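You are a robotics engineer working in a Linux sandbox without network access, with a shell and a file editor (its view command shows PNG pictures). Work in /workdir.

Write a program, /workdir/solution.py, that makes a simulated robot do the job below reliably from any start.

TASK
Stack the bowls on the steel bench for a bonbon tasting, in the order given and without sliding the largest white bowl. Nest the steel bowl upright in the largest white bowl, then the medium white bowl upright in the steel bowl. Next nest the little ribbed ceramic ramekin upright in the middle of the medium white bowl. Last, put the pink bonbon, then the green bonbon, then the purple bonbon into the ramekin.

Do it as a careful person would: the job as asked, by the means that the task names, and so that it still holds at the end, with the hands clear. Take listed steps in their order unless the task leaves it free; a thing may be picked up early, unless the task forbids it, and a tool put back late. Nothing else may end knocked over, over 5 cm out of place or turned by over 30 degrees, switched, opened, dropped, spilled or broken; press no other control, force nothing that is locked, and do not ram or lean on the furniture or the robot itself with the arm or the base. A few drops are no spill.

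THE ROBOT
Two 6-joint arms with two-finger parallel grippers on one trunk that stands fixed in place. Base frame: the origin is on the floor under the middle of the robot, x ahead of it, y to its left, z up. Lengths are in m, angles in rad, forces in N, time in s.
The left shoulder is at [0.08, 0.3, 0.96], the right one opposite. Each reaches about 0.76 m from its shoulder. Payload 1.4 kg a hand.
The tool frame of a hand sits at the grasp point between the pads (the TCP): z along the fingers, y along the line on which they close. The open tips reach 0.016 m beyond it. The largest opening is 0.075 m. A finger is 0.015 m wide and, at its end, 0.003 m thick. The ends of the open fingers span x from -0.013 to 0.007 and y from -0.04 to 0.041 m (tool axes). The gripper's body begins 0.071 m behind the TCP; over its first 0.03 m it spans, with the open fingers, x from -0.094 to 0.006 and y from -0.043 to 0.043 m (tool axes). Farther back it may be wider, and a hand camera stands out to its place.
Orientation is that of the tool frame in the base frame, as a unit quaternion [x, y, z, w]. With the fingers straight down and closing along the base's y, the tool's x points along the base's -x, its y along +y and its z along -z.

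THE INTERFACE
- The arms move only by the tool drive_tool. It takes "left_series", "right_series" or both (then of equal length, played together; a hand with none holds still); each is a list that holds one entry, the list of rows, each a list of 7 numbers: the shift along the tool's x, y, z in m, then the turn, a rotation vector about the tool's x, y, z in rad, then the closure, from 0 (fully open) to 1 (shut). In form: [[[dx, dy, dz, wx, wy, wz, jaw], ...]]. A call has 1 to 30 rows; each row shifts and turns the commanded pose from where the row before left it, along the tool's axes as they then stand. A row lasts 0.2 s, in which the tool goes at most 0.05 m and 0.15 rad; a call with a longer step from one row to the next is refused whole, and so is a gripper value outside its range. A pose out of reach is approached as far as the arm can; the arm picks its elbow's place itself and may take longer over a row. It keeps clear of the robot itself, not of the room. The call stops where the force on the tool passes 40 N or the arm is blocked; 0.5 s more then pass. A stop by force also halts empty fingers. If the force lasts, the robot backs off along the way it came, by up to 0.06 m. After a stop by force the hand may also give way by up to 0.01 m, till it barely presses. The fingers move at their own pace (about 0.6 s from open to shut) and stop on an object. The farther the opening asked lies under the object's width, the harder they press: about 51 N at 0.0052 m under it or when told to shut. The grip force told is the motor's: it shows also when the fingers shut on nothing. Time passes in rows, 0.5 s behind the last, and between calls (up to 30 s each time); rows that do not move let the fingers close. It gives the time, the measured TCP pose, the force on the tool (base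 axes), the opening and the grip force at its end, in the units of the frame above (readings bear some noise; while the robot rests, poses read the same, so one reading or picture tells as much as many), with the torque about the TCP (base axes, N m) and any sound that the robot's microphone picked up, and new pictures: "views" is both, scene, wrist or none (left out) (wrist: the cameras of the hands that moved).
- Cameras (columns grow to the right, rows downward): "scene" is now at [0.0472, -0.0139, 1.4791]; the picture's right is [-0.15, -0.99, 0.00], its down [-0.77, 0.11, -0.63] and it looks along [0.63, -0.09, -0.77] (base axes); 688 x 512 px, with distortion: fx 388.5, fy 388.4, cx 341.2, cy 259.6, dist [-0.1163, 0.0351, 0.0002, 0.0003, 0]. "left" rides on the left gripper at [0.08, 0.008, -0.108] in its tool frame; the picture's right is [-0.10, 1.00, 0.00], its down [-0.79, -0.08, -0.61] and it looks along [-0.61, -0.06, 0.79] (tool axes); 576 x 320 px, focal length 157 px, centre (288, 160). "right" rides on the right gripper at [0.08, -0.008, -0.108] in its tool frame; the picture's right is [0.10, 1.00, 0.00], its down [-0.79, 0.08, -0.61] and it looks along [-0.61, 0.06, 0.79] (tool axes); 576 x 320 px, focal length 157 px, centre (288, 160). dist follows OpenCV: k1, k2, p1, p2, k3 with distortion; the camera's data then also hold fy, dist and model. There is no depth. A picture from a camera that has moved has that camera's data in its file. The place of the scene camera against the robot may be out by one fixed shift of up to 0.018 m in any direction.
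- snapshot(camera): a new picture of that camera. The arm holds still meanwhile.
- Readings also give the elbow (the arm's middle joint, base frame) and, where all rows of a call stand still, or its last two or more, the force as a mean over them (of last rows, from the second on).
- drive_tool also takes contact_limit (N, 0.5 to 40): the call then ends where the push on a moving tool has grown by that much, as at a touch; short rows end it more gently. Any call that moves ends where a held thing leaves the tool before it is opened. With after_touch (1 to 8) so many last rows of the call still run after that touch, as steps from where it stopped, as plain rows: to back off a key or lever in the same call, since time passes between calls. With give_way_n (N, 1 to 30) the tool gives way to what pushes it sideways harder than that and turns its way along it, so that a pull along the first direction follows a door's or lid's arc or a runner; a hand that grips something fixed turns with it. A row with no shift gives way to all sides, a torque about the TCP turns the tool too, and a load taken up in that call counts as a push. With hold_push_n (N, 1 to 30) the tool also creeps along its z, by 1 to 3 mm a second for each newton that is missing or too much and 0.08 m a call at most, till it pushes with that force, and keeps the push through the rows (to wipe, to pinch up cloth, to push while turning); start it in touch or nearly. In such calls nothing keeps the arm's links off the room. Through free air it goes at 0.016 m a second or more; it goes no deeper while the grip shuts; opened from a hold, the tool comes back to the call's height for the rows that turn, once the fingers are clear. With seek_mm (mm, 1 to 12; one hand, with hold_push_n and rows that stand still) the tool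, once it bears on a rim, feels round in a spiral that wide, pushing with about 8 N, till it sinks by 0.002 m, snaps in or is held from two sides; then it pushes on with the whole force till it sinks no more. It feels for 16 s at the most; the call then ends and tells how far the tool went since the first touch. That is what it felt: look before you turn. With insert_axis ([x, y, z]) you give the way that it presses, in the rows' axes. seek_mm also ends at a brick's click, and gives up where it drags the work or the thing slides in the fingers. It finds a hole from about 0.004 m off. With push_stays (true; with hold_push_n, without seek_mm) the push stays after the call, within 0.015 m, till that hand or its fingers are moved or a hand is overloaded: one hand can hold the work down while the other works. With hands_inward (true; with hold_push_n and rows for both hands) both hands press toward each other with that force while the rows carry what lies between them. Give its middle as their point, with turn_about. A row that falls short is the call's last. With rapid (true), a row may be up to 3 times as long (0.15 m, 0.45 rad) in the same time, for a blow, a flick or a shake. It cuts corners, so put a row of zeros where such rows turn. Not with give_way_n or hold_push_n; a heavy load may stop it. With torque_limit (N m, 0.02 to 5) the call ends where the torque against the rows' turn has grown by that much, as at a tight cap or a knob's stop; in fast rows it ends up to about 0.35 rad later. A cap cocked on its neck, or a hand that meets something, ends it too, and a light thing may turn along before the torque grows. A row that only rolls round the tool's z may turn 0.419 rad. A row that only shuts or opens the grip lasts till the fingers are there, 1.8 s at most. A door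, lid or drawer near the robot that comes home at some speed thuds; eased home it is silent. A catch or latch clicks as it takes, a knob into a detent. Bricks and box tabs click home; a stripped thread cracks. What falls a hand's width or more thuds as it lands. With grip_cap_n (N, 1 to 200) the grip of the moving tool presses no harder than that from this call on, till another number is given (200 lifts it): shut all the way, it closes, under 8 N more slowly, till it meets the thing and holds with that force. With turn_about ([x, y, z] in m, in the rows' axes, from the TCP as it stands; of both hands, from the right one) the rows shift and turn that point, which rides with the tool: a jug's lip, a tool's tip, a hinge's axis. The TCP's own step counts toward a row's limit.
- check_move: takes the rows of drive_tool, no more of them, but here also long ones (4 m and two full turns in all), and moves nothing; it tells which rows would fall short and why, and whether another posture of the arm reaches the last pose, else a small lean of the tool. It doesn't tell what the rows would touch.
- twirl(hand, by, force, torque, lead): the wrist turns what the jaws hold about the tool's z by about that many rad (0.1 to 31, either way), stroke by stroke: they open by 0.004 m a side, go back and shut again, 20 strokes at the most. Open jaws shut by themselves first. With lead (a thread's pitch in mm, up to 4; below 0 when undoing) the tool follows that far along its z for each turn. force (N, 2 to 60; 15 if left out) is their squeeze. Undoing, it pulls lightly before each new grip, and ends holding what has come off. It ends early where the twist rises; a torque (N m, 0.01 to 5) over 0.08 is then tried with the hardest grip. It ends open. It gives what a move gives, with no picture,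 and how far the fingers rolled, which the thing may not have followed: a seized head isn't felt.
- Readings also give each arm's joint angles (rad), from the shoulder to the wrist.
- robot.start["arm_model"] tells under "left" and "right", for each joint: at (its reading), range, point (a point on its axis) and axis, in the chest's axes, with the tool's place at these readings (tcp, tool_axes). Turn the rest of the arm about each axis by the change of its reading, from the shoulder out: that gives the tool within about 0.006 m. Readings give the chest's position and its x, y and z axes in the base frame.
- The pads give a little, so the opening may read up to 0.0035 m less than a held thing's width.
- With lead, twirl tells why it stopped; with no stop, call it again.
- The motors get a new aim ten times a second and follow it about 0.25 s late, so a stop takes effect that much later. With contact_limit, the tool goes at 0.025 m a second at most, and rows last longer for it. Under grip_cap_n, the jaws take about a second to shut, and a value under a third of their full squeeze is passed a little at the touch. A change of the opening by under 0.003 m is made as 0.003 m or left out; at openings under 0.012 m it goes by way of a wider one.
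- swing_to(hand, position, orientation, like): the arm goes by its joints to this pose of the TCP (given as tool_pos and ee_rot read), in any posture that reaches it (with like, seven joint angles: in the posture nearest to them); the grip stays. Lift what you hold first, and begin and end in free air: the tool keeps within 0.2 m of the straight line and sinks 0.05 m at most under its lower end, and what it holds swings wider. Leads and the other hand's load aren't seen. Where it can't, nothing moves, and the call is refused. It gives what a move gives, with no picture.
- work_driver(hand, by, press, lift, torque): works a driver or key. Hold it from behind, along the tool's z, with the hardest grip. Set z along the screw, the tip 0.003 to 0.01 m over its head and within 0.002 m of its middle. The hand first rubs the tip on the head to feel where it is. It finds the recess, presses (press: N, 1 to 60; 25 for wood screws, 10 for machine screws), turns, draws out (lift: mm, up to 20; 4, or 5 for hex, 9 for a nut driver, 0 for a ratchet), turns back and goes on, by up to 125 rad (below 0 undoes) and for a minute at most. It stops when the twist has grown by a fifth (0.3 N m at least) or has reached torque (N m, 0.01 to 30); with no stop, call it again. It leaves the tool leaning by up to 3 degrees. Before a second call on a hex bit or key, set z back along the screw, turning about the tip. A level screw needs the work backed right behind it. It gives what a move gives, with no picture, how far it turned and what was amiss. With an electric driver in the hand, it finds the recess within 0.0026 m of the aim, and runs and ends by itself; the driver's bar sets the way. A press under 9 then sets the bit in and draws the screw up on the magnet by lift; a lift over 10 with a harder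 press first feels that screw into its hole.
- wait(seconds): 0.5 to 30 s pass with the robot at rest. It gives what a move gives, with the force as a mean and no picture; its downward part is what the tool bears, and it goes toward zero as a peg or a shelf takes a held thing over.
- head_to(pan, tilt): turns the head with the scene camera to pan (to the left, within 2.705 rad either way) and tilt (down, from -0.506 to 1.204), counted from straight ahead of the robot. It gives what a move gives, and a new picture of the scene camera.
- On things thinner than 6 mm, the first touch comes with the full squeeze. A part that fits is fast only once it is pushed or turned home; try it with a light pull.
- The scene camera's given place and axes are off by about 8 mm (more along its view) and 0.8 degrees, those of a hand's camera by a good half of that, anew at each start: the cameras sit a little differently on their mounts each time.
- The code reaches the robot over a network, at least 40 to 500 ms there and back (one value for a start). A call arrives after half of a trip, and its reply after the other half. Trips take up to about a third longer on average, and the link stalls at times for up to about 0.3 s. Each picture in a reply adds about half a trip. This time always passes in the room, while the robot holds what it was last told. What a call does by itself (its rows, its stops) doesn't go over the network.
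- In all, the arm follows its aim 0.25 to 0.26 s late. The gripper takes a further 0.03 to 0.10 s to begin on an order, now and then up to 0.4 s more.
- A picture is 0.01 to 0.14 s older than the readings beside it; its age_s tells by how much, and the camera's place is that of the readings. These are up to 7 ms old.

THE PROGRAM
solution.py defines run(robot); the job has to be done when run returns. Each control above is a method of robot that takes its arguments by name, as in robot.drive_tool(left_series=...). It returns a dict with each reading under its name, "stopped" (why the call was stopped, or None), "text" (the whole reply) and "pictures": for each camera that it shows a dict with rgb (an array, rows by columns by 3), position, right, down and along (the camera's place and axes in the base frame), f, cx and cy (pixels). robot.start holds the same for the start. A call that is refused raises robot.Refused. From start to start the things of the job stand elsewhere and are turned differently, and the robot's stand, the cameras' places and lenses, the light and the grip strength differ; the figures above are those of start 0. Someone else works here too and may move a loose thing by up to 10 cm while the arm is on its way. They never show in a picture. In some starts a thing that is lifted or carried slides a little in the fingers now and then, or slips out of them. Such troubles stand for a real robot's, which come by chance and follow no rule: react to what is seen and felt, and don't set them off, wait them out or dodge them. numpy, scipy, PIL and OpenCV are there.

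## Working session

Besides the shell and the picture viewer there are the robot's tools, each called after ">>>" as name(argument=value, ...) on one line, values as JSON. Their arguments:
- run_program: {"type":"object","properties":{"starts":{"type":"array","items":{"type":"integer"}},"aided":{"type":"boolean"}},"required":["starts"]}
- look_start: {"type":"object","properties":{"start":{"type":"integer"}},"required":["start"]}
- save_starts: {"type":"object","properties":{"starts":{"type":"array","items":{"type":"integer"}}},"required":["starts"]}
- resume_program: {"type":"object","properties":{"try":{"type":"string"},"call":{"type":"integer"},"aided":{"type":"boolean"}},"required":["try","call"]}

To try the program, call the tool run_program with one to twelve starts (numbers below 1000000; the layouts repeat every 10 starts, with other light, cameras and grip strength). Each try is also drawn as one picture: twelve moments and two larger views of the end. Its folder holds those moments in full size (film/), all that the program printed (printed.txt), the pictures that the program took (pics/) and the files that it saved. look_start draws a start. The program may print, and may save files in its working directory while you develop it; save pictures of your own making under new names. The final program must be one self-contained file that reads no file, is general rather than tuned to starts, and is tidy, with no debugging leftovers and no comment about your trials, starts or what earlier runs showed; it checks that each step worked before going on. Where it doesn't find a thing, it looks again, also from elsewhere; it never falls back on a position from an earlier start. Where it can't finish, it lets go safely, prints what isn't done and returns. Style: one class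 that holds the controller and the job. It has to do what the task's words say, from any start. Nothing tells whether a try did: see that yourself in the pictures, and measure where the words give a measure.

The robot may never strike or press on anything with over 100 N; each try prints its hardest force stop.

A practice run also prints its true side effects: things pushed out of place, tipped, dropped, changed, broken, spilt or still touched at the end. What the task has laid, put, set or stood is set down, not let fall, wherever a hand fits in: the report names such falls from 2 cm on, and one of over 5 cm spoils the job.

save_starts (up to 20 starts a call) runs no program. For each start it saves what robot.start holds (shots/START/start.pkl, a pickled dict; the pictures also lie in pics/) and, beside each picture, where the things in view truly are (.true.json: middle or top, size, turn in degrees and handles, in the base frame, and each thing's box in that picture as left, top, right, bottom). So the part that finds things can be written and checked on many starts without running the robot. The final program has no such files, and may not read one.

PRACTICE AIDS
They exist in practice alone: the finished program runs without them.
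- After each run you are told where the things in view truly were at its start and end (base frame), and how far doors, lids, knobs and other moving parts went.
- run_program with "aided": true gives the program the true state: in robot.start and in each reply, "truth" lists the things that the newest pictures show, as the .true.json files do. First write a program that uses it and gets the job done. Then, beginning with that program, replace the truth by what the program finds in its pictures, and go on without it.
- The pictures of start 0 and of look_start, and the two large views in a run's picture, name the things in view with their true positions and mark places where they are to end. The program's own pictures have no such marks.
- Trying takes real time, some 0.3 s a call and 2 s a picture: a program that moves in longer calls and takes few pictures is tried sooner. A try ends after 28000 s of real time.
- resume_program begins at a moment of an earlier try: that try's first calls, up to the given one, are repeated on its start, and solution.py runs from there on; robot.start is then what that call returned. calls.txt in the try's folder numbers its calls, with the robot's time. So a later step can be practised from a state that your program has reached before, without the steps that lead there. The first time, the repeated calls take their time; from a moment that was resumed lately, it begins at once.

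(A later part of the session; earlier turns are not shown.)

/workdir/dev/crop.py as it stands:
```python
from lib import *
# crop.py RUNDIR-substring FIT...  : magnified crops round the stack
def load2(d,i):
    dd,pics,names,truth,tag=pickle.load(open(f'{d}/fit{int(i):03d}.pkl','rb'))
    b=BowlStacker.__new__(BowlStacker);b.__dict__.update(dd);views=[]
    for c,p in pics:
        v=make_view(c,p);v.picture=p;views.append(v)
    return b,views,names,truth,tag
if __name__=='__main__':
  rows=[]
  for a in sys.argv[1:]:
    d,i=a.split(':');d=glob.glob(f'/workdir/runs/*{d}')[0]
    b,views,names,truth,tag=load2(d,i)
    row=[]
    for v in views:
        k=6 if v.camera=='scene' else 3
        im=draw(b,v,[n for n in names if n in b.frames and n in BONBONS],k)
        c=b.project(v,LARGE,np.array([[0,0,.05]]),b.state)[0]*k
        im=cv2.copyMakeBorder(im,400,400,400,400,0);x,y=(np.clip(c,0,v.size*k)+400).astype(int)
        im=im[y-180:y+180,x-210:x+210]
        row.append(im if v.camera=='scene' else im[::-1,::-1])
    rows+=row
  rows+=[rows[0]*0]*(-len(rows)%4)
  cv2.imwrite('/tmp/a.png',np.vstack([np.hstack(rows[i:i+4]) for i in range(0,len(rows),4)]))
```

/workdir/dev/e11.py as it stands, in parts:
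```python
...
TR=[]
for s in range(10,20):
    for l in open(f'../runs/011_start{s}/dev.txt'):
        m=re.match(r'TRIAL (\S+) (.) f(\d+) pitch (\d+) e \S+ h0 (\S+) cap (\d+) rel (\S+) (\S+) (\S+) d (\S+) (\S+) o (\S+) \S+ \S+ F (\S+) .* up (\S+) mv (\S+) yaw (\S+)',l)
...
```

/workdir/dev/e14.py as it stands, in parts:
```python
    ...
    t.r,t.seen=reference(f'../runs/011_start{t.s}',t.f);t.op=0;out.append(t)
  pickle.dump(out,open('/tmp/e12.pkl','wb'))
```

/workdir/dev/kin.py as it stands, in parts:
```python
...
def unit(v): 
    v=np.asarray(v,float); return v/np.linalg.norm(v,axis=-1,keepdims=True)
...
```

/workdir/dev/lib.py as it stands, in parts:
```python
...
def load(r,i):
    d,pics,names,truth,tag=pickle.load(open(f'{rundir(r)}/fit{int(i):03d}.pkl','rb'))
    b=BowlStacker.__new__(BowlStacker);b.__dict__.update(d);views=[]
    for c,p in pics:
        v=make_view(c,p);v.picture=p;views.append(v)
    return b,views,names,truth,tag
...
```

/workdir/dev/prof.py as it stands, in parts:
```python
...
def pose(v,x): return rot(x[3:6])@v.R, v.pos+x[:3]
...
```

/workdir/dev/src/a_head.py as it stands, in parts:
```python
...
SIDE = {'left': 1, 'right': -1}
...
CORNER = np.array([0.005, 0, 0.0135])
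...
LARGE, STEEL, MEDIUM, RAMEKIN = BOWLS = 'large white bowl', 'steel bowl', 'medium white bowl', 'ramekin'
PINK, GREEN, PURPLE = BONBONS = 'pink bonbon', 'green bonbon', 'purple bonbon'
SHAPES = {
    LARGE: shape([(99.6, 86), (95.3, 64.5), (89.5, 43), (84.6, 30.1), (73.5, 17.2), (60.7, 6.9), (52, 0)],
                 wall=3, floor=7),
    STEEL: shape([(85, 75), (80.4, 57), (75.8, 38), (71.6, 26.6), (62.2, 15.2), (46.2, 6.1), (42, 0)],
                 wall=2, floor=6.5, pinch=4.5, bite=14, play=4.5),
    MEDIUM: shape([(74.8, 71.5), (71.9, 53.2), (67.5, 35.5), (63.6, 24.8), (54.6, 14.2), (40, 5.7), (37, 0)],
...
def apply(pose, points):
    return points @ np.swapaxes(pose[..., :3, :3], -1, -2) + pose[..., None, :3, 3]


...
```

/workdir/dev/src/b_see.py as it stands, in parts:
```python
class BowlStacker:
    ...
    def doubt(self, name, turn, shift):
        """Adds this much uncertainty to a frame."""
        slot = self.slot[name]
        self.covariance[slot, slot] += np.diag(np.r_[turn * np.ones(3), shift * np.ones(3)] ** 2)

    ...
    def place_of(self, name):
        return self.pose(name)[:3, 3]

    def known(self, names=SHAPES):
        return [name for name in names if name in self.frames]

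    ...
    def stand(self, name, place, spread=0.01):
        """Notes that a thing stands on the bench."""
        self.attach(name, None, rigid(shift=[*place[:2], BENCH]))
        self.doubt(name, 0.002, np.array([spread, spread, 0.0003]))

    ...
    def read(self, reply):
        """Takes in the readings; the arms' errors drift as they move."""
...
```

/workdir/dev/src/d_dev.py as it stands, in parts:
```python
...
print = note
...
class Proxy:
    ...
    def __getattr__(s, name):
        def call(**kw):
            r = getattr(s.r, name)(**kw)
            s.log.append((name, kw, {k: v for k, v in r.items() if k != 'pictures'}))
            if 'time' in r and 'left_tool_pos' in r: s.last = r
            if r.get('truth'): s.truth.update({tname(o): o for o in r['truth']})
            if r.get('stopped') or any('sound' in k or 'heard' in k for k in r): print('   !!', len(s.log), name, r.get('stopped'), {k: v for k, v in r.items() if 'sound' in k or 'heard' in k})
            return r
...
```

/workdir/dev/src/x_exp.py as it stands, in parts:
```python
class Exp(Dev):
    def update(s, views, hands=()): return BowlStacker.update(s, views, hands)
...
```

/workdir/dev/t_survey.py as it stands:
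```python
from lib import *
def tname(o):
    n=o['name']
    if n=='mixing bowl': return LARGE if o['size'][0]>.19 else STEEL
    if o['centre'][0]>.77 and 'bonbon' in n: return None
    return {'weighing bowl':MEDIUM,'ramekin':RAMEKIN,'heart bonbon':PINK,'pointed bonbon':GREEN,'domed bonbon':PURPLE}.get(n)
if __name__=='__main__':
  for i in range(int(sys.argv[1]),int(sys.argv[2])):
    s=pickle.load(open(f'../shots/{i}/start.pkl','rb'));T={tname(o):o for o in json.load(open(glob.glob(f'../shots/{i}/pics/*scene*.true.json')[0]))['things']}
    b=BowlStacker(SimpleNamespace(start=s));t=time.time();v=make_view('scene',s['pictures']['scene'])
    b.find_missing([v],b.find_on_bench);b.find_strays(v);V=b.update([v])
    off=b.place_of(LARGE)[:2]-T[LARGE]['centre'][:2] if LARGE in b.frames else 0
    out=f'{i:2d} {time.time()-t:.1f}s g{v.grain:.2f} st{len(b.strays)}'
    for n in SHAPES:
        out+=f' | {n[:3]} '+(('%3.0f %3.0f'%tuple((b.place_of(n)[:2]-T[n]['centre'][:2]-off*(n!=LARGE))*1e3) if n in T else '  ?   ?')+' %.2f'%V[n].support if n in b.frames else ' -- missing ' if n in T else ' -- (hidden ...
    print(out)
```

```bash
cd /workdir/dev; for s in 10 12 13 15 16 17 18 19; do grep -h "^TRIAL" ../runs/014_start$s/dev.txt | awk -v s=$s '{printf "%s %s s%s#%d %s p%s sd%4s up%4s d %4s %4s mv%s L%s/%s t%s %s %s %s %s %s\n",$9,$13,s,NR,substr($2,1,1),$5,$14,$15,$17,$19,$21,$23,$24,$27,($29==1?"X":""),$31,$32,$33,$34}'; done | sort -k1,1g -k2,2g; grep -h ERR ../runs/014*/dev.txt | sort | uniq -c
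```

```text
2 -9.0 s15#5 p p46 sd 2.1 up 4.0 d  0.2  0.1 mv6 L0/0 t0  23.8/0.1 23.8/0.2  
2 -7.5 s17#5 g p46 sd 0.2 up 1.8 d -0.2 -0.0 mv1 L12/23 t1  27.4/2.2 27.4/2.4 27.4/3.0 27.4/1.6
2 -7.3 s17#2 g p46 sd 0.4 up 1.3 d -0.1 -0.1 mv1 L12/24 t0  27.4/2.1 27.4/2.4 27.4/1.8 27.4/2.7
2 -6.9 s18#12 g p32 sd-1.3 up 4.5 d  1.5  0.5 mv1 L17/25 t0  26.7/1.6 26.7/1.6 26.7/0.7 26.7/1.4
2 -6.3 s10#4 p p32 sd-0.9 up 3.2 d  1.4  2.6 mv5 L1/1 t0 X 23.2/2.5 23.2/2.9  
2 -6.2 s13#1 p p46 sd 0.8 up 3.3 d  1.6  1.4 mv5 L0/0 t0  23.5/0.0 23.5/0.0  
2 -6.2 s18#9 g p46 sd 0.1 up 2.7 d  0.0  0.1 mv0 L13/24 t1  26.7/4.9 26.7/4.9 26.7/4.5 26.7/4.5
2 -5.9 s15#8 p p32 sd 1.0 up 5.0 d  0.3  0.4 mv0 L22/22 t0  26.9/3.8 26.9/3.8 26.9/3.5 26.9/3.4
2 -5.3 s12#8 p p46 sd 0.4 up 1.3 d -0.0  0.3 mv3 L0/0 t0  23.6/0.1 23.6/0.0  
2 -3.6 s17#8 g p32 sd 2.2 up 2.9 d  0.7  0.5 mv-0 L15/24 t0  28.0/2.8 28.0/2.4 28.0/3.3 28.0/3.0
2 -3.2 s13#4 p p46 sd 1.7 up 2.6 d  0.4  0.0 mv-1 L14/19 t1  27.8/2.2 27.8/1.3 27.8/1.5 27.8/1.6
2 -2.9 s19#2 g p46 sd 0.4 up 6.5 d  0.7  0.4 mv-1 L0/0 t0  21.2/0.0 21.2/0.3  
2 -2.7 s12#2 p p32 sd 3.2 up 2.7 d  0.6 -0.1 mv1 L19/23 t0  27.0/1.8 27.0/2.2 27.0/2.5 27.0/2.2
2 -2.7 s13#9 g p41 sd 0.0 up 2.8 d  0.4  0.5 mv-0 L29/16 t0  26.5/3.8 26.5/3.8 26.5/3.9 26.5/4.1
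2 -2.5 s18#7 p p32 sd-1.0 up 2.2 d  0.3  0.3 mv0 L17/18 t1  26.7/4.9 26.7/4.7 26.7/4.9 26.7/5.0
2 -1.9 s13#2 p p46 sd 2.4 up 3.3 d  0.9  0.3 mv-1 L0/0 t0 X 27.5/1.4 27.5/1.2  
2 -1.9 s15#11 g p32 sd 3.1 up 4.0 d -0.0  0.0 mv-1 L13/24 t0  27.2/3.4 27.2/2.7 27.2/3.0 27.2/3.8
2 -1.1 s16#1 p p32 sd 0.8 up 2.6 d -0.0 -0.2 mv0 L18/24 t1  27.7/3.8 27.7/3.9 27.7/3.6 27.7/3.3
2 -1.0 s12#5 p p32 sd-0.5 up 1.6 d  0.3  0.9 mv-0 L21/23 t1  27.7/2.4 27.5/2.0 27.5/2.3 27.5/2.5
2 -0.9 s10#1 p p46 sd-0.3 up 2.8 d  0.0  0.1 mv0 L0/0 t0  35.6/2.2 35.4/2.0 22.1/0.1 
2 -0.9 s19#5 g p46 sd 2.2 up 7.1 d  1.0 -0.1 mv-0 L0/0 t0  21.2/0.0 21.2/0.0  
2 -0.6 s12#11 g p32 sd 0.5 up 1.9 d  0.0  0.2 mv0 L18/23 t0  26.8/3.1 26.8/4.0 26.8/3.7 26.8/3.3
2 -0.4 s10#7 p p46 sd 0.9 up 3.2 d  1.4  1.3 mv-2 L1/1 t0  23.5/2.1 23.5/1.3  
2 -0.3 s12#14 g p46 sd-0.7 up 2.0 d  0.1 -0.0 mv-1 L14/22 t0  26.6/3.6 26.6/4.3 26.6/4.3 26.6/4.5
2 -0.2 s16#4 p p32 sd 1.6 up 3.5 d -0.3 -0.2 mv0 L17/27 t1  27.9/2.3 27.9/2.4 27.9/1.9 27.9/2.3
2 1.1 s15#14 g p32 sd 0.4 up 5.3 d  1.0  0.2 mv-10 L0/0 t0  23.1/0.1 23.1/0.0  
2 1.8 s10#12 g p32 sd 0.8 up 3.5 d  0.5  0.1 mv-0 L14/23 t0  23.8/4.0 23.8/4.1 23.8/4.0 23.8/3.7
2 1.9 s10#10 g p46 sd 0.3 up 2.6 d -0.1 -0.0 mv0 L15/21 t0  26.5/3.8 26.5/4.4 26.5/3.9 26.5/4.1
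2 2.9 s15#2 p p32 sd 0.7 up 5.1 d  0.8  1.4 mv-1 L0/0 t0  23.1/0.0 23.1/0.1  
2 3.3 s18#4 p p46 sd 0.6 up 2.2 d  0.5  0.2 mv-4 L0/0 t0  22.8/0.2 22.8/0.0  
2 3.5 s18#2 p p32 sd-0.0 up 2.1 d  0.7  0.3 mv0 L19/17 t1  23.4/4.1 23.4/3.5 23.4/3.8 23.4/4.3
2 4.0 s13#11 g p46 sd 2.0 up 3.0 d  0.2  0.1 mv-0 L0/0 t0  23.0/0.0 23.0/0.0  
2 6.0 s19#8 g p46 sd 0.9 up 7.2 d  1.6  2.5 mv0 L0/0 t0  23.2/0.0 23.2/0.0  
3.5 -7.6 s15#9 g p32 sd 0.6 up 5.0 d -0.0  0.1 mv0 L17/26 t0  26.5/4.1 26.5/4.6 26.5/5.2 26.5/5.2
3.5 -7.3 s12#12 g p32 sd 0.4 up 1.6 d  1.0  3.5 mv8 L0/0 t0  23.9/0.1 23.9/0.0  
3.5 -6.8 s15#12 g p46 sd 0.6 up 3.3 d  0.1  0.7 mv1 L15/22 t0  27.9/2.2 27.9/2.9 27.9/2.6 27.9/3.1
3.5 -6.6 s10#13 g p46 sd-0.1 up 2.8 d  0.4  0.3 mv11 L0/0 t0  23.5/0.0 23.5/0.0  
3.5 -6.0 s18#8 g p32 sd 0.4 up 2.8 d  0.6  0.0 mv1 L18/25 t1  26.7/5.7 26.7/6.0 26.7/5.4 26.7/5.2
3.5 -5.7 s18#10 g p46 sd-0.5 up 2.5 d -0.1 -0.1 mv-0 L12/22 t0  27.3/3.9 27.3/4.0 27.3/4.7 27.3/4.6
3.5 -5.5 s13#5 p p32 sd-1.2 up 2.5 d  0.4  0.7 mv0 L15/20 t2  26.2/3.2 26.0/5.1 26.0/4.8 26.0/4.8
3.5 -4.5 s12#9 g p46 sd 0.7 up 1.7 d -0.2  0.1 mv0 L13/22 t0  27.2/3.5 27.2/3.7 27.2/3.7 27.2/3.1
3.5 -4.0 s17#9 g p46 sd-0.9 up 2.4 d  0.1  0.2 mv0 L13/20 t0  26.9/4.5 26.9/5.1 26.9/4.8 26.9/4.4
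3.5 -3.8 s17#3 g p32 sd 0.2 up 3.0 d  0.0 -0.0 mv-0 L13/19 t1  27.8/2.5 27.8/2.6 27.8/2.8 27.8/2.5
3.5 -3.6 s10#2 p p46 sd-0.4 up 2.9 d  0.1  0.2 mv-0 L15/25 t0  27.0/2.6 27.0/3.1 27.5/3.2 27.0/2.2
3.5 -3.6 s12#15 g p46 sd-0.2 up 1.7 d  0.2  0.2 mv-1 L14/21 t1  27.2/2.8 27.2/2.8 27.2/2.5 27.2/2.5
3.5 -3.5 s18#5 p p32 sd 0.1 up 2.2 d  0.6  0.4 mv0 L21/19 t0  27.6/3.0 27.6/3.1 27.6/2.9 27.6/2.9
3.5 -3.1 s15#6 p p32 sd 0.6 up 4.6 d  1.0  0.8 mv1 L14/26 t1  26.5/3.1 26.5/3.7 26.5/2.9 26.5/3.1
3.5 -2.2 s15#3 p p32 sd 0.3 up 5.1 d  0.2  1.2 mv0 L17/28 t2  26.5/3.0 26.5/3.0 26.5/3.0 26.5/3.2
3.5 -1.8 s17#1 p p46 sd 0.4 up 2.2 d  0.2  0.4 mv-1 L0/0 t0 X 26.5/2.0 26.5/2.6  
3.5 -1.2 s13#7 g p41 sd-1.5 up 3.1 d  0.2  0.2 mv1 L11/17 t1  27.0/5.1 27.0/5.2 27.0/4.7 27.0/4.7
3.5 -0.1 s10#8 p p46 sd-0.6 up 2.8 d  1.3  1.3 mv-2 L0/0 t0 X 24.6/4.6 24.6/3.8  
3.5 0.1 s12#6 p p46 sd-0.0 up 2.1 d  1.0  1.0 mv1 L16/24 t1  26.5/3.4 26.5/3.1 26.3/3.0 26.3/3.4
3.5 0.2 s19#3 g p35 sd 0.7 up 9.8 d -0.1 -0.6 mv0 L0/0 t0  23.2/0.0 23.2/0.0  
3.5 1.2 s12#3 p p32 sd 0.2 up 1.7 d  0.4  0.0 mv0 L19/30 t1  26.8/4.4 26.8/4.5 26.8/3.9 26.8/4.3
3.5 1.3 s15#15 g p32 sd 2.0 up 4.2 d  0.8  0.8 mv-3 L0/0 t0  23.1/0.0 23.1/0.1  
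3.5 1.7 s10#5 p p32 sd-0.7 up 3.6 d  0.9  0.5 mv-2 L0/0 t0  23.0/0.1 23.0/0.6  
3.5 1.9 s18#13 g p46 sd 2.5 up 2.4 d  0.1  0.5 mv-1 L15/24 t0  26.1/2.3 26.1/2.6 26.1/2.6 26.1/2.9
3.5 2.5 s16#2 p p32 sd 0.5 up 3.1 d  0.5  0.5 mv-2 L0/0 t0  23.3/1.2 23.1/0.9  
3.5 3.0 s19#6 g p46 sd 0.7 up 7.2 d  0.2  0.1 mv0 L0/0 t0  24.1/0.0 24.1/0.0  
3.5 3.1 s17#6 g p32 sd 0.8 up 2.9 d  0.2  0.2 mv-4 L0/0 t0  23.4/0.1 23.4/0.1  
6 -6.6 s12#7 p p46 sd 0.7 up 1.3 d  0.2  0.0 mv4 L0/0 t0  21.4/0.0 21.4/0.0  
6 -6.5 s12#4 p p32 sd 1.2 up 2.9 d  0.5  1.4 mv4 L0/0 t0  23.2/0.2 23.2/0.1  
6 -6.4 s10#11 g p46 sd 1.6 up 3.0 d  0.2 -0.4 mv-0 L17/21 t0  27.0/4.2 27.0/3.4 27.0/3.9 27.0/4.2
6 -6.2 s10#3 p p32 sd-0.9 up 3.2 d  1.0  2.7 mv6 L1/1 t0  23.2/1.3 23.2/1.3  
6 -5.4 s13#3 p p32 sd 0.5 up 3.1 d  0.0  0.1 mv5 L0/0 t0  21.5/0.2 21.5/0.1  
6 -4.9 s15#13 g p32 sd 0.7 up 4.1 d  0.8  0.6 mv0 L12/22 t0  27.2/5.1 27.2/4.2 27.2/4.6 27.2/4.9
6 -4.3 s18#1 p p46 sd 2.1 up 2.2 d  0.2  0.3 mv0 L18/22 t0  25.8/9.5 25.8/9.1 25.8/9.2 25.8/9.2
6 -3.6 s16#3 p p32 sd 2.9 up 3.6 d  1.3  2.3 mv1 L20/25 t1  25.3/6.5 25.3/6.5 25.3/6.9 25.3/6.5
6 -3.6 s18#11 g p32 sd-1.5 up 6.2 d  1.2  0.5 mv1 L22/20 t0  24.3/5.2 24.3/5.4 24.3/6.3 24.3/5.6
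6 -3.3 s12#13 g p46 sd-0.7 up 1.6 d  0.5  0.3 mv1 L14/22 t0  26.8/4.1 26.8/3.9 26.8/4.3 26.8/3.8
6 -3.2 s18#14 g p46 sd 1.2 up 2.0 d  0.0  0.2 mv0 L13/25 t1  27.0/5.4 27.0/5.8 27.0/5.4 27.0/5.7
6 -3.1 s12#1 p p46 sd 1.5 up 1.5 d  1.0  0.8 mv1 L13/20 t0  25.2/11.1 25.6/7.8 25.6/7.6 25.6/7.3
6 -2.9 s18#6 p p46 sd 1.8 up 4.3 d  2.2  2.3 mv9 L0/0 t0  22.8/0.0 22.8/0.1  
6 -2.6 s15#7 p p46 sd-0.2 up 3.7 d  1.8  1.6 mv-5 L0/0 t0  24.1/2.0 24.1/0.0  
6 -1.9 s15#4 p p46 sd 3.1 up 5.0 d  0.9  0.8 mv-3 L0/0 t0  23.1/0.3 23.1/1.6 22.8/0.0 
6 -1.8 s12#10 g p32 sd-0.1 up 1.9 d  0.8  0.2 mv-0 L15/23 t1  26.3/6.1 26.1/7.3 26.1/6.9 26.1/7.0
6 -1.3 s13#6 g p46 sd 0.3 up 2.6 d  0.5  0.0 mv-0 L15/23 t0  26.7/3.7 26.7/3.8 26.7/4.1 26.7/3.7
6 -0.3 s10#9 g p46 sd 0.4 up 2.8 d  0.2 -0.1 mv0 L16/21 t1  26.7/4.1 26.7/4.1 26.7/3.9 26.7/4.1
6 -0.0 s13#10 g p44 sd-0.1 up 2.7 d -0.1 -0.1 mv0 L0/0 t0  23.0/0.1 23.0/0.0  
6 0.1 s12#16 g p32 sd 0.9 up 2.8 d  0.4 -0.0 mv-1 L19/26 t1  25.7/5.2 25.7/5.5 25.7/5.4 25.7/5.6
6 0.2 s13#8 g p46 sd 2.1 up 2.6 d  0.1 -0.0 mv-1 L12/21 t0  26.5/3.6 26.5/4.3 26.5/3.4 26.5/3.8
6 0.4 s15#10 g p32 sd-0.4 up 4.6 d  0.7  0.2 mv-3 L0/0 t0  22.8/1.3 22.8/1.7 22.4/0.0 
6 0.9 s15#1 p p46 sd 0.2 up 4.0 d  0.4  0.5 mv-2 L0/0 t0  23.1/0.1 23.1/0.1  
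6 1.0 s15#16 g p46 sd 0.5 up 3.0 d  0.1 -0.1 mv0 L14/23 t0  24.5/7.1 24.5/7.6 24.5/7.1 24.5/6.9
6 1.7 s18#3 p p46 sd-0.6 up 2.7 d  0.0  0.0 mv0 L18/20 t0  26.7/4.1 26.7/4.3 26.7/3.9 26.7/4.1
6 2.3 s10#6 p p46 sd 0.3 up 3.2 d  0.2  0.3 mv-7 L0/0 t0  23.0/0.0 23.0/0.1  
6 2.3 s17#7 g p32 sd 3.2 up 3.5 d  0.1  0.1 mv0 L13/21 t1  24.5/5.5 24.5/5.8 24.5/6.0 24.5/5.9
6 2.5 s17#4 g p32 sd 0.5 up 3.5 d  1.0 -0.7 mv-3 L0/0 t0  24.0/0.0 24.0/0.0  
6 3.5 s19#7 g p46 sd 0.7 up 7.4 d  0.3  0.4 mv0 L0/0 t0  23.2/0.1 23.2/0.1  
6 4.1 s19#1 g p47 sd-1.2 up 5.4 d  0.2  0.0 mv-1 L0/0 t0  23.2/0.1 23.2/0.0  
6 4.3 s19#4 g p46 sd 2.2 up 7.1 d  0.2  0.1 mv0 L0/0 t0  23.2/0.1 23.2/0.2  
      3 ERR The green bonbon is not seen where it was expected.
      6 ERR The left arm stopped: stopped in row 1 (left hand): the held thing left the tool; the commanded pose is now the measured one
      1 ERR The left arm stopped: stopped in row 3 (left hand): the held thing left the tool; the commanded pose is now the measured one
      6 ERR The purple bonbon is not seen where it was expected.
```

```bash
cd /workdir/dev; grep -v "move l to\|ease" ../runs/014_start17/dev.txt | head -24 | cut -c1-190; grep -E "TRIAL|ERR" ../runs/014_start13/dev.txt | tail -9| cut -c1-190; python - <<'E'
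import pickle
from t_survey import *
for s,n in (17,PURPLE),(13,GREEN):
  L=pickle.load(open(f'/workdir/runs/014_start{s}/log.pkl','rb'));last=None;out=''
  for i,(c,kw,r) in enumerate(L):
    o=next((o for o in r.get('truth',[]) if tname(o)==n),None)
    if o and (last is None or np.linalg.norm(np.array(o['centre'])-last)>.003 ) and (s==17 or i>200): out+=f" {i+1}:{(np.array(o['centre'])*1e3).astype(int).tolist()}t{o['tilt']}";last=o['centre']
  print(s,out)
E
```

```text
[  7    10s]     jaws l 75.0 -> 75.0 F 0.1 moved [0.0 0.0 0.0]
[ 12    22s]     jaws l 42.0 -> 42.0 F 0.0 moved [ 0.3 -0.9  0.8]
[ 26    43s]     jaws l 23.0 -> 26.5 F 2.0 moved [-2.0 -1.3  0.4]
   !! 28 drive_tool stopped in row 3 (left hand): the held thing left the tool; the commanded pose is now the measured one {}
TRIAL pur l pitch 46 e -1 cap 3.5 to 23 rel -1.8 0.4 2.2 d 0.2 -2.6 0.4 mv -1 lift 0 0 tilt 0 0 lost 1 o 26.5/2.0 26.5/2.6
[ 31    49s]     jaws l 42.0 -> 42.1 F 0.0 moved [-1.1  0.3 -2.1]
[ 33    52s]     jaws l 42.0 -> 42.1 F 0.0 moved [ 0.1  0.0 -0.1]
   !! 46 drive_tool stopped in row 1 (left hand): the held thing left the tool; the commanded pose is now the measured one {}
ERR The left arm stopped: stopped in row 1 (left hand): the held thing left the tool; the commanded pose is now the measured one
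[ 49    69s]     jaws l 42.0 -> 41.8 F 0.1 moved [ 0.0 -0.1  0.4]
   !! 50 drive_tool None {'heard': 'thud'}
ERR The purple bonbon is not seen where it was expected.
[ 66    95s] PEER on_bench left
[ 70   107s] PEER on_bench right
[ 71   112s]     move r to [ 520.0 -300.0 1100.0] miss [ 2.2 -2.8 -3.8] 0.5deg lean 0 calls 1 bias [ 3 -7  3 -1  0  1]
[ 74   118s]     move r to [ 250.0 -550.0 1100.0] miss [ 1.3 -1.6 -2.0] 0.3deg lean 0 calls 1 bias [  3 -11   4   1   0   2]
[ 85   131s] PEER on_bench left
[ 89   142s] PEER on_bench right
[ 90   147s]     move r to [ 520.0 -300.0 1100.0] miss [ 0.4 -0.9 -0.1] 0.4deg lean 0 calls 1 bias [  3 -11   4   2  -1   0]
[ 93   154s]     move r to [ 250.0 -550.0 1100.0] miss [ 0.9  0.0 -1.9] 0.3deg lean 0 calls 1 bias [  1 -13   2   3  -3   0]
[104   166s] PEER on_bench left
[108   177s] PEER on_bench right
[109   182s]     move r to [ 520.0 -300.0 1100.0] miss [-0.6 -1.9  0.8] 0.4deg lean 0 calls 1 bias [  5 -13   3   1   0   0]
[112   188s]     move r to [ 250.0 -550.0 1100.0] miss [1.0 1.0 1.2] 0.7deg lean 0 calls 1 bias [ 0 -8 -1  7 -4 -3]
TRIAL pur l pitch 32 e -7 cap 3.5 to 23 rel -5.5 -1.2 2.5 d 0.4 1.2 0.7 mv 0 lift 15 20 tilt 0 2 lost 0 o 26.2/3.2 26.0/5.1 26.0/4.8 26.0/4.8
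TRIAL gre l pitch 46 e -1 cap 6 to 23 rel -1.3 0.3 2.6 d 0.5 -0.7 0.0 mv -0 lift 15 23 tilt 0 0 lost 0 o 26.7/3.7 26.7/3.8 26.7/4.1 26.7/3.7
ERR The green bonbon is not seen where it was expected.
TRIAL gre l pitch 41 e -4 cap 3.5 to 23 rel -1.2 -1.5 3.1 d 0.2 0.5 0.2 mv 1 lift 11 17 tilt 0 1 lost 0 o 27.0/5.1 27.0/5.2 27.0/4.7 27.0/4.7
TRIAL gre l pitch 46 e -1 cap 6 to 23 rel 0.2 2.1 2.6 d 0.1 -0.3 -0.0 mv -1 lift 12 21 tilt 0 0 lost 0 o 26.5/3.6 26.5/4.3 26.5/3.4 26.5/3.8
TRIAL gre l pitch 41 e -4 cap 2 to 23 rel -2.7 0.0 2.8 d 0.4 0.4 0.5 mv -0 lift 29 16 tilt 0 0 lost 0 o 26.5/3.8 26.5/3.8 26.5/3.9 26.5/4.1
ERR The left arm stopped: stopped in row 3 (left hand): the held thing left the tool; the commanded pose is now the measured one
TRIAL gre l pitch 44 e -1 cap 6 to 23 rel -0.0 -0.1 2.7 d -0.1 -0.5 -0.1 mv 0 lift 0 0 tilt 0 0 lost 0 o 23.0/0.1 23.0/0.0
TRIAL gre l pitch 46 e 2 cap 2 to 23 rel 4.0 2.0 3.0 d 0.2 -0.1 0.1 mv -0 lift 0 0 tilt 0 0 lost 0 o 23.0/0.0 23.0/0.0
17  1:[565, 123, 909]t0 28:[561, 124, 909]t0 48:[555, 132, 953]t1 49:[485, 142, 180]t83
13  202:[673, 295, 912]t0 203:[671, 295, 923]t1 204:[670, 294, 929]t1 205:[674, 293, 916]t1 206:[674, 295, 912]t0 222:[674, 298, 912]t0 224:[673, 298, 924]t1 225:[673, 297, 933]t0 226:[673, 297, 913]t0 246:[676, 298, 941]t2 247:[674, 295, 928]t0 248:[674, 295, 914]t0 302:[673, 298, 912]t0
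```

```bash
cd /workdir/dev; python - <<'E'
import pickle
from t_survey import *
def show(s,a,b,n):
  L=pickle.load(open(f'/workdir/runs/014_start{s}/log.pkl','rb'));h='left';print('S',s)
  for i in range(a,b):
    c,kw,r=L[i]
    if c=='snapshot': continue
    o=next((o for o in r.get('truth',[]) if tname(o)==n),None)
    rows=kw.get('left_series',[[[0]*7]])[0]
    print(i+1,c[:5],len(rows),'cl%.0f'%((1-rows[-1][6])*75),kw.get('grip_cap_n',''),'o',r[h+'_opening'],r[h+'_gripper_force'],(np.array(r[h+'_tool_pos'])*1e3).round().astype(int),np.round(r[h+'_ft_force']).astype(int),o and ((np.array(o['centre'])*1e3).astype(int).tolist(),o['tilt']),'STOP' if r['stopped'] else '')
show(13,238,290,GREEN);show(17,24,31,PURPLE);show(17,43,50,PURPLE)
E
```

```text
S 13
239 drive 2 cl42  o 0.0415 0.0 [673 295 917] [ 1  1 -2] ([674, 297, 912], 0) 
240 drive 3 cl42  o 0.0415 0.1 [674 296 912] [5 0 0] ([674, 297, 912], 0) 
241 drive 2 cl42  o 0.0415 0.1 [673 296 911] [8 0 1] ([674, 297, 912], 0) 
244 drive 1 cl23 2 o 0.0265 3.8 [674 296 911] [-2  0  0] ([674, 298, 912], 0) 
245 drive 5 cl23  o 0.0265 3.8 [674 296 912] [-2 -1  0] ([674, 298, 912], 0) 
246 drive 3 cl23  o 0.0265 3.9 [676 295 941] [3 1 0] ([676, 298, 941], 2) 
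247 drive 6 cl23  o 0.0265 4.1 [674 295 927] [ 1 -1  0] ([674, 295, 928], 0) 
248 drive 3 cl23  o 0.0265 3.7 [673 295 913] [4 1 1] ([674, 295, 914], 0) 
249 drive 1 cl42 2 o 0.0425 0.1 [674 295 913] [1 0 0] ([674, 294, 912], 0) 
250 drive 4 cl42  o 0.0425 0.0 [661 296 961] [16  0  3] ([674, 294, 912], 0) 
251 drive 1 cl42 9 o 0.0425 0.1 [661 295 961] [ 7 -1  3] ([674, 294, 912], 0) 
252 drive 4 cl42  o 0.0425 0.0 [657 300 973] [ 1  0 -2] ([674, 294, 912], 0) 
255 drive 5 cl42  o 0.0425 0.2 [667 297 943] [2 1 2] ([674, 294, 912], 0) 
256 drive 2 cl42  o 0.0425 0.1 [668 297 940] [3 0 1] ([674, 294, 912], 0) 
259 drive 5 cl42  o 0.0425 0.1 [674 294 918] [0 1 1] ([674, 294, 912], 0) 
260 drive 2 cl42  o 0.0425 0.0 [673 294 916] [-5 -1  0] ([674, 294, 912], 0) 
261 drive 3 cl42  o 0.0425 0.1 [675 294 909] [-1  0  2] ([674, 294, 912], 0) 
262 drive 2 cl42  o 0.0425 0.0 [675 294 910] [-6  0 -2] ([674, 294, 912], 0) 
265 drive 1 cl23 3.5 o 0.0245 10.1 [676 294 911] [-7  0  0] ([674, 296, 912], 0) 
266 drive 5 cl23  o 0.023 0.1 [675 294 911] [-1 -1  0] ([673, 296, 912], 0) STOP
267 swing 1 cl75  o 0.023 0.1 [675 294 911] [0 1 0] ([673, 296, 912], 0) 
268 drive 7 cl23  o 0.023 0.1 [666 295 955] [ 1  0 -2] ([673, 296, 912], 0) 
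269 drive 1 cl42 9 o 0.042 0.1 [666 295 955] [ 0  0 -2] ([673, 296, 912], 0) 
270 drive 6 cl42  o 0.042 0.0 [658 294 976] [11  1  2] ([673, 296, 912], 0) 
273 drive 5 cl42  o 0.042 0.0 [667 295 946] [0 0 2] ([673, 296, 912], 0) 
274 drive 2 cl42  o 0.042 0.0 [666 296 938] [ 1  0 -1] ([673, 296, 912], 0) 
277 drive 4 cl42  o 0.042 0.0 [674 296 922] [-1  0  1] ([673, 296, 912], 0) 
278 drive 2 cl42  o 0.042 0.0 [673 297 918] [-11  -2  -1] ([673, 296, 912], 0) 
279 drive 2 cl42  o 0.042 0.0 [673 295 916] [6 0 1] ([673, 296, 912], 0) 
280 drive 2 cl42  o 0.0418 0.0 [674 296 910] [6 0 5] ([673, 296, 912], 0) 
281 drive 2 cl42  o 0.042 0.3 [674 296 910] [5 0 3] ([673, 296, 912], 0) 
284 drive 1 cl23 6 o 0.023 0.1 [674 295 910] [-4  0 -1] ([673, 296, 912], 0) 
285 drive 5 cl23  o 0.023 0.0 [674 295 910] [-4  0  0] ([673, 296, 912], 0) 
286 drive 2 cl23  o 0.023 0.0 [675 295 911] [0 0 0] ([673, 296, 912], 0) 
287 drive 1 cl42 6 o 0.042 0.0 [674 295 911] [-6  0 -1] ([673, 296, 912], 0) 
288 drive 4 cl42  o 0.042 0.2 [665 296 953] [ 2  0 -1] ([673, 296, 912], 0) 
289 drive 1 cl42 9 o 0.042 0.1 [665 296 953] [ 2 -1 -1] ([673, 296, 912], 0) 
290 drive 6 cl42  o 0.042 0.2 [661 299 974] [13  1  2] ([673, 296, 912], 0) 
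S 17
26 drive 1 cl23 3.5 o 0.0265 2.0 [565 127 913] [-1  0  1] ([562, 123, 909], 0) 
27 drive 5 cl23  o 0.0265 2.6 [565 127 913] [-1  1  1] ([562, 123, 909], 0) 
28 drive 3 cl23  o 0.0232 0.1 [564 128 924] [0 0 0] ([561, 124, 909], 0) STOP
29 swing 1 cl75  o 0.0232 0.0 [563 127 923] [3 0 1] ([561, 124, 909], 0) 
30 drive 2 cl23  o 0.0232 0.1 [566 126 915] [-1  0  3] ([561, 124, 909], 0) 
31 drive 1 cl42 3.5 o 0.0421 0.0 [564 127 913] [-1  0  2] ([561, 124, 909], 0) 
S 17
46 drive 1 cl23 6 o 0.0218 5.8 [566 125 914] [-2  0 -1] ([561, 125, 910], 0) STOP
47 swing 1 cl75  o 0.0218 6.3 [566 124 914] [-9  1 -1] ([561, 125, 910], 0) 
48 drive 7 cl23  o 0.0218 6.3 [562 133 957] [ 0 -1 -2] ([555, 132, 953], 1) 
49 drive 1 cl42 9 o 0.0418 0.1 [562 133 957] [ 1 -1 -2] ([485, 142, 180], 83) 
50 drive 5 cl42  o 0.0418 0.1 [562 140 983] [7 0 2] None 
```

```bash
cd /workdir/dev; cat > rp.py <<'E'
from e11 import *
from multiprocessing import Pool
REF={(t.s,t.f):t.r for t in pickle.load(open('/tmp/e12.pkl','rb'))}
def replay(s,Cls,few=True):
    d=f'../runs/011_start{s}';L=pickle.load(open(d+'/log.pkl','rb'));b=None;at=0;res={};trials={t.f:t for t in TR if t.s==s};last=None
    for l in open(d+'/dev.txt'):
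        if l.startswith('TRIAL') and b is not None:
            n={'pur':PURPLE,'gre':GREEN,'pin':PINK}[l[6:9]]
            if n in b.frames: b.doubt(n,0,np.array([.006,.006,0]))
        m=re.match(r'\[ *(\d+).*  fit(\d+)',l)
        if not m: continue
        call,f=int(m[1]),int(m[2])
        if not os.path.exists(f'{d}/fit{f:03d}.pkl'): break
        o,views,names,truth,tag=load2(d,f)
        if b is None:
            if f<1: continue
            b=o;b.__class__=Cls
        else:
            for c,kw,r in L[at:call]:
                if 'left_tool_pos' in r and c!='snapshot': b.read(r)
            b.frames['scene'].before=o.frames['scene'].before
            for h in SIDE: b.arms[h].calibrated=o.arms[h].calibrated
            for n in SHAPES:
                if n not in o.frames: b.frames.pop(n,None)
                elif n not in b.frames or not np.allclose(o.frames[n].before,b.frames[n].before): b.stand(n,o.place_of(n))
        at=call
        if few and b.arms['left'].calibrated:
            b.skip=[n for n in SHAPES if n not in (LARGE,tag)]
        b.update(views,[n for n in names if n in SIDE])
        if f in trials and tag in b.frames and (s,f) in REF:
            if hasattr(b,'touched') and trials[f].h0<0: b.touched('left')
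            ah=unit(b.pose('left')[:3,2]*[1,1,0]);e=apply(b.pose('left'),CORNER[None])[0]-b.place_of(tag);res[s,f]=(e@ah,e[2])
    return res
class Base(BowlStacker):
    skip=()
    def fit(s,views,names):
        r=super().fit(views,[n for n in names if n not in s.skip])
        return {**{n:SimpleNamespace(gone=False,support=1) for n in s.known()},**r}
def job(a): return replay(a[0],V[a[1]],a[2])
V={}
def evaluate(variants,few=True):
    V.update(variants);T={(t.s,t.f):t for t in TR}
    for k in variants:
        with Pool(2) as p: R={k:v for r in p.map(job,[(s,k,few) for s in range(10,19)]) for k,v in r.items()}
        pickle.dump(R,open(f'/tmp/rp_{k}.pkl','wb'));out=k
        for n in 'pur','gre':
          for lo,hi in (0,40),(40,90):
            ks=[q for q in R if T[q].name==n and lo<=T[q].p<hi and REF[q]['ref'][2]<.0016];e=np.array([R[q][0]-REF[q]['ref'][0] for q in ks])*1e3
            out+=f' | {n}{lo} n{len(ks)} {e.mean():.1f}±{e.std():.1f} mad {1.48*np.median(np.abs(e-np.median(e))):.1f} up {np.mean([R[q][1] for q in ks])*1e3:.1f}±{np.std([R[q][1] for q in ks])*1e3:.1f}'
        print(out,flush=True)
E
cat > rp1.py <<'E'
from rp import *
class NoOutline(Base):
    def contours(s,pairs,state): return super().contours([p for p in pairs if p[1] not in BONBONS],state)
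class NoSize(Base):
    def normal_slope(s,c,state):
        sl=super().normal_slope(c,state)
        return sl-sl.mean(0) if c.name in BONBONS else sl
evaluate(dict(base=Base,noout=NoOutline,nosize=NoSize))
E
time python rp1.py
```

```text
base | pur0 n37 1.8±2.3 mad 1.7 up 2.7±1.3 | pur40 n27 1.0±2.9 mad 2.5 up 2.7±1.2 | gre0 n9 -3.1±3.1 mad 3.3 up 4.7±1.8 | gre40 n5 -4.9±2.1 mad 2.2 up 3.3±1.0
noout | pur0 n37 0.2±2.1 mad 1.6 up 4.0±1.6 | pur40 n27 -1.1±2.7 mad 1.7 up 3.0±1.3 | gre0 n9 -2.1±2.1 mad 1.6 up 4.6±2.2 | gre40 n5 -4.0±1.4 mad 0.8 up 2.6±0.8
nosize | pur0 n37 1.9±2.6 mad 1.9 up 2.7±1.4 | pur40 n27 1.4±3.2 mad 2.4 up 2.6±1.2 | gre0 n9 -2.2±2.5 mad 3.0 up 4.5±1.7 | gre40 n5 -4.7±2.3 mad 1.6 up 3.3±1.1
real	4m10.461s
user	7m28.817s
sys	0m2.558s
```

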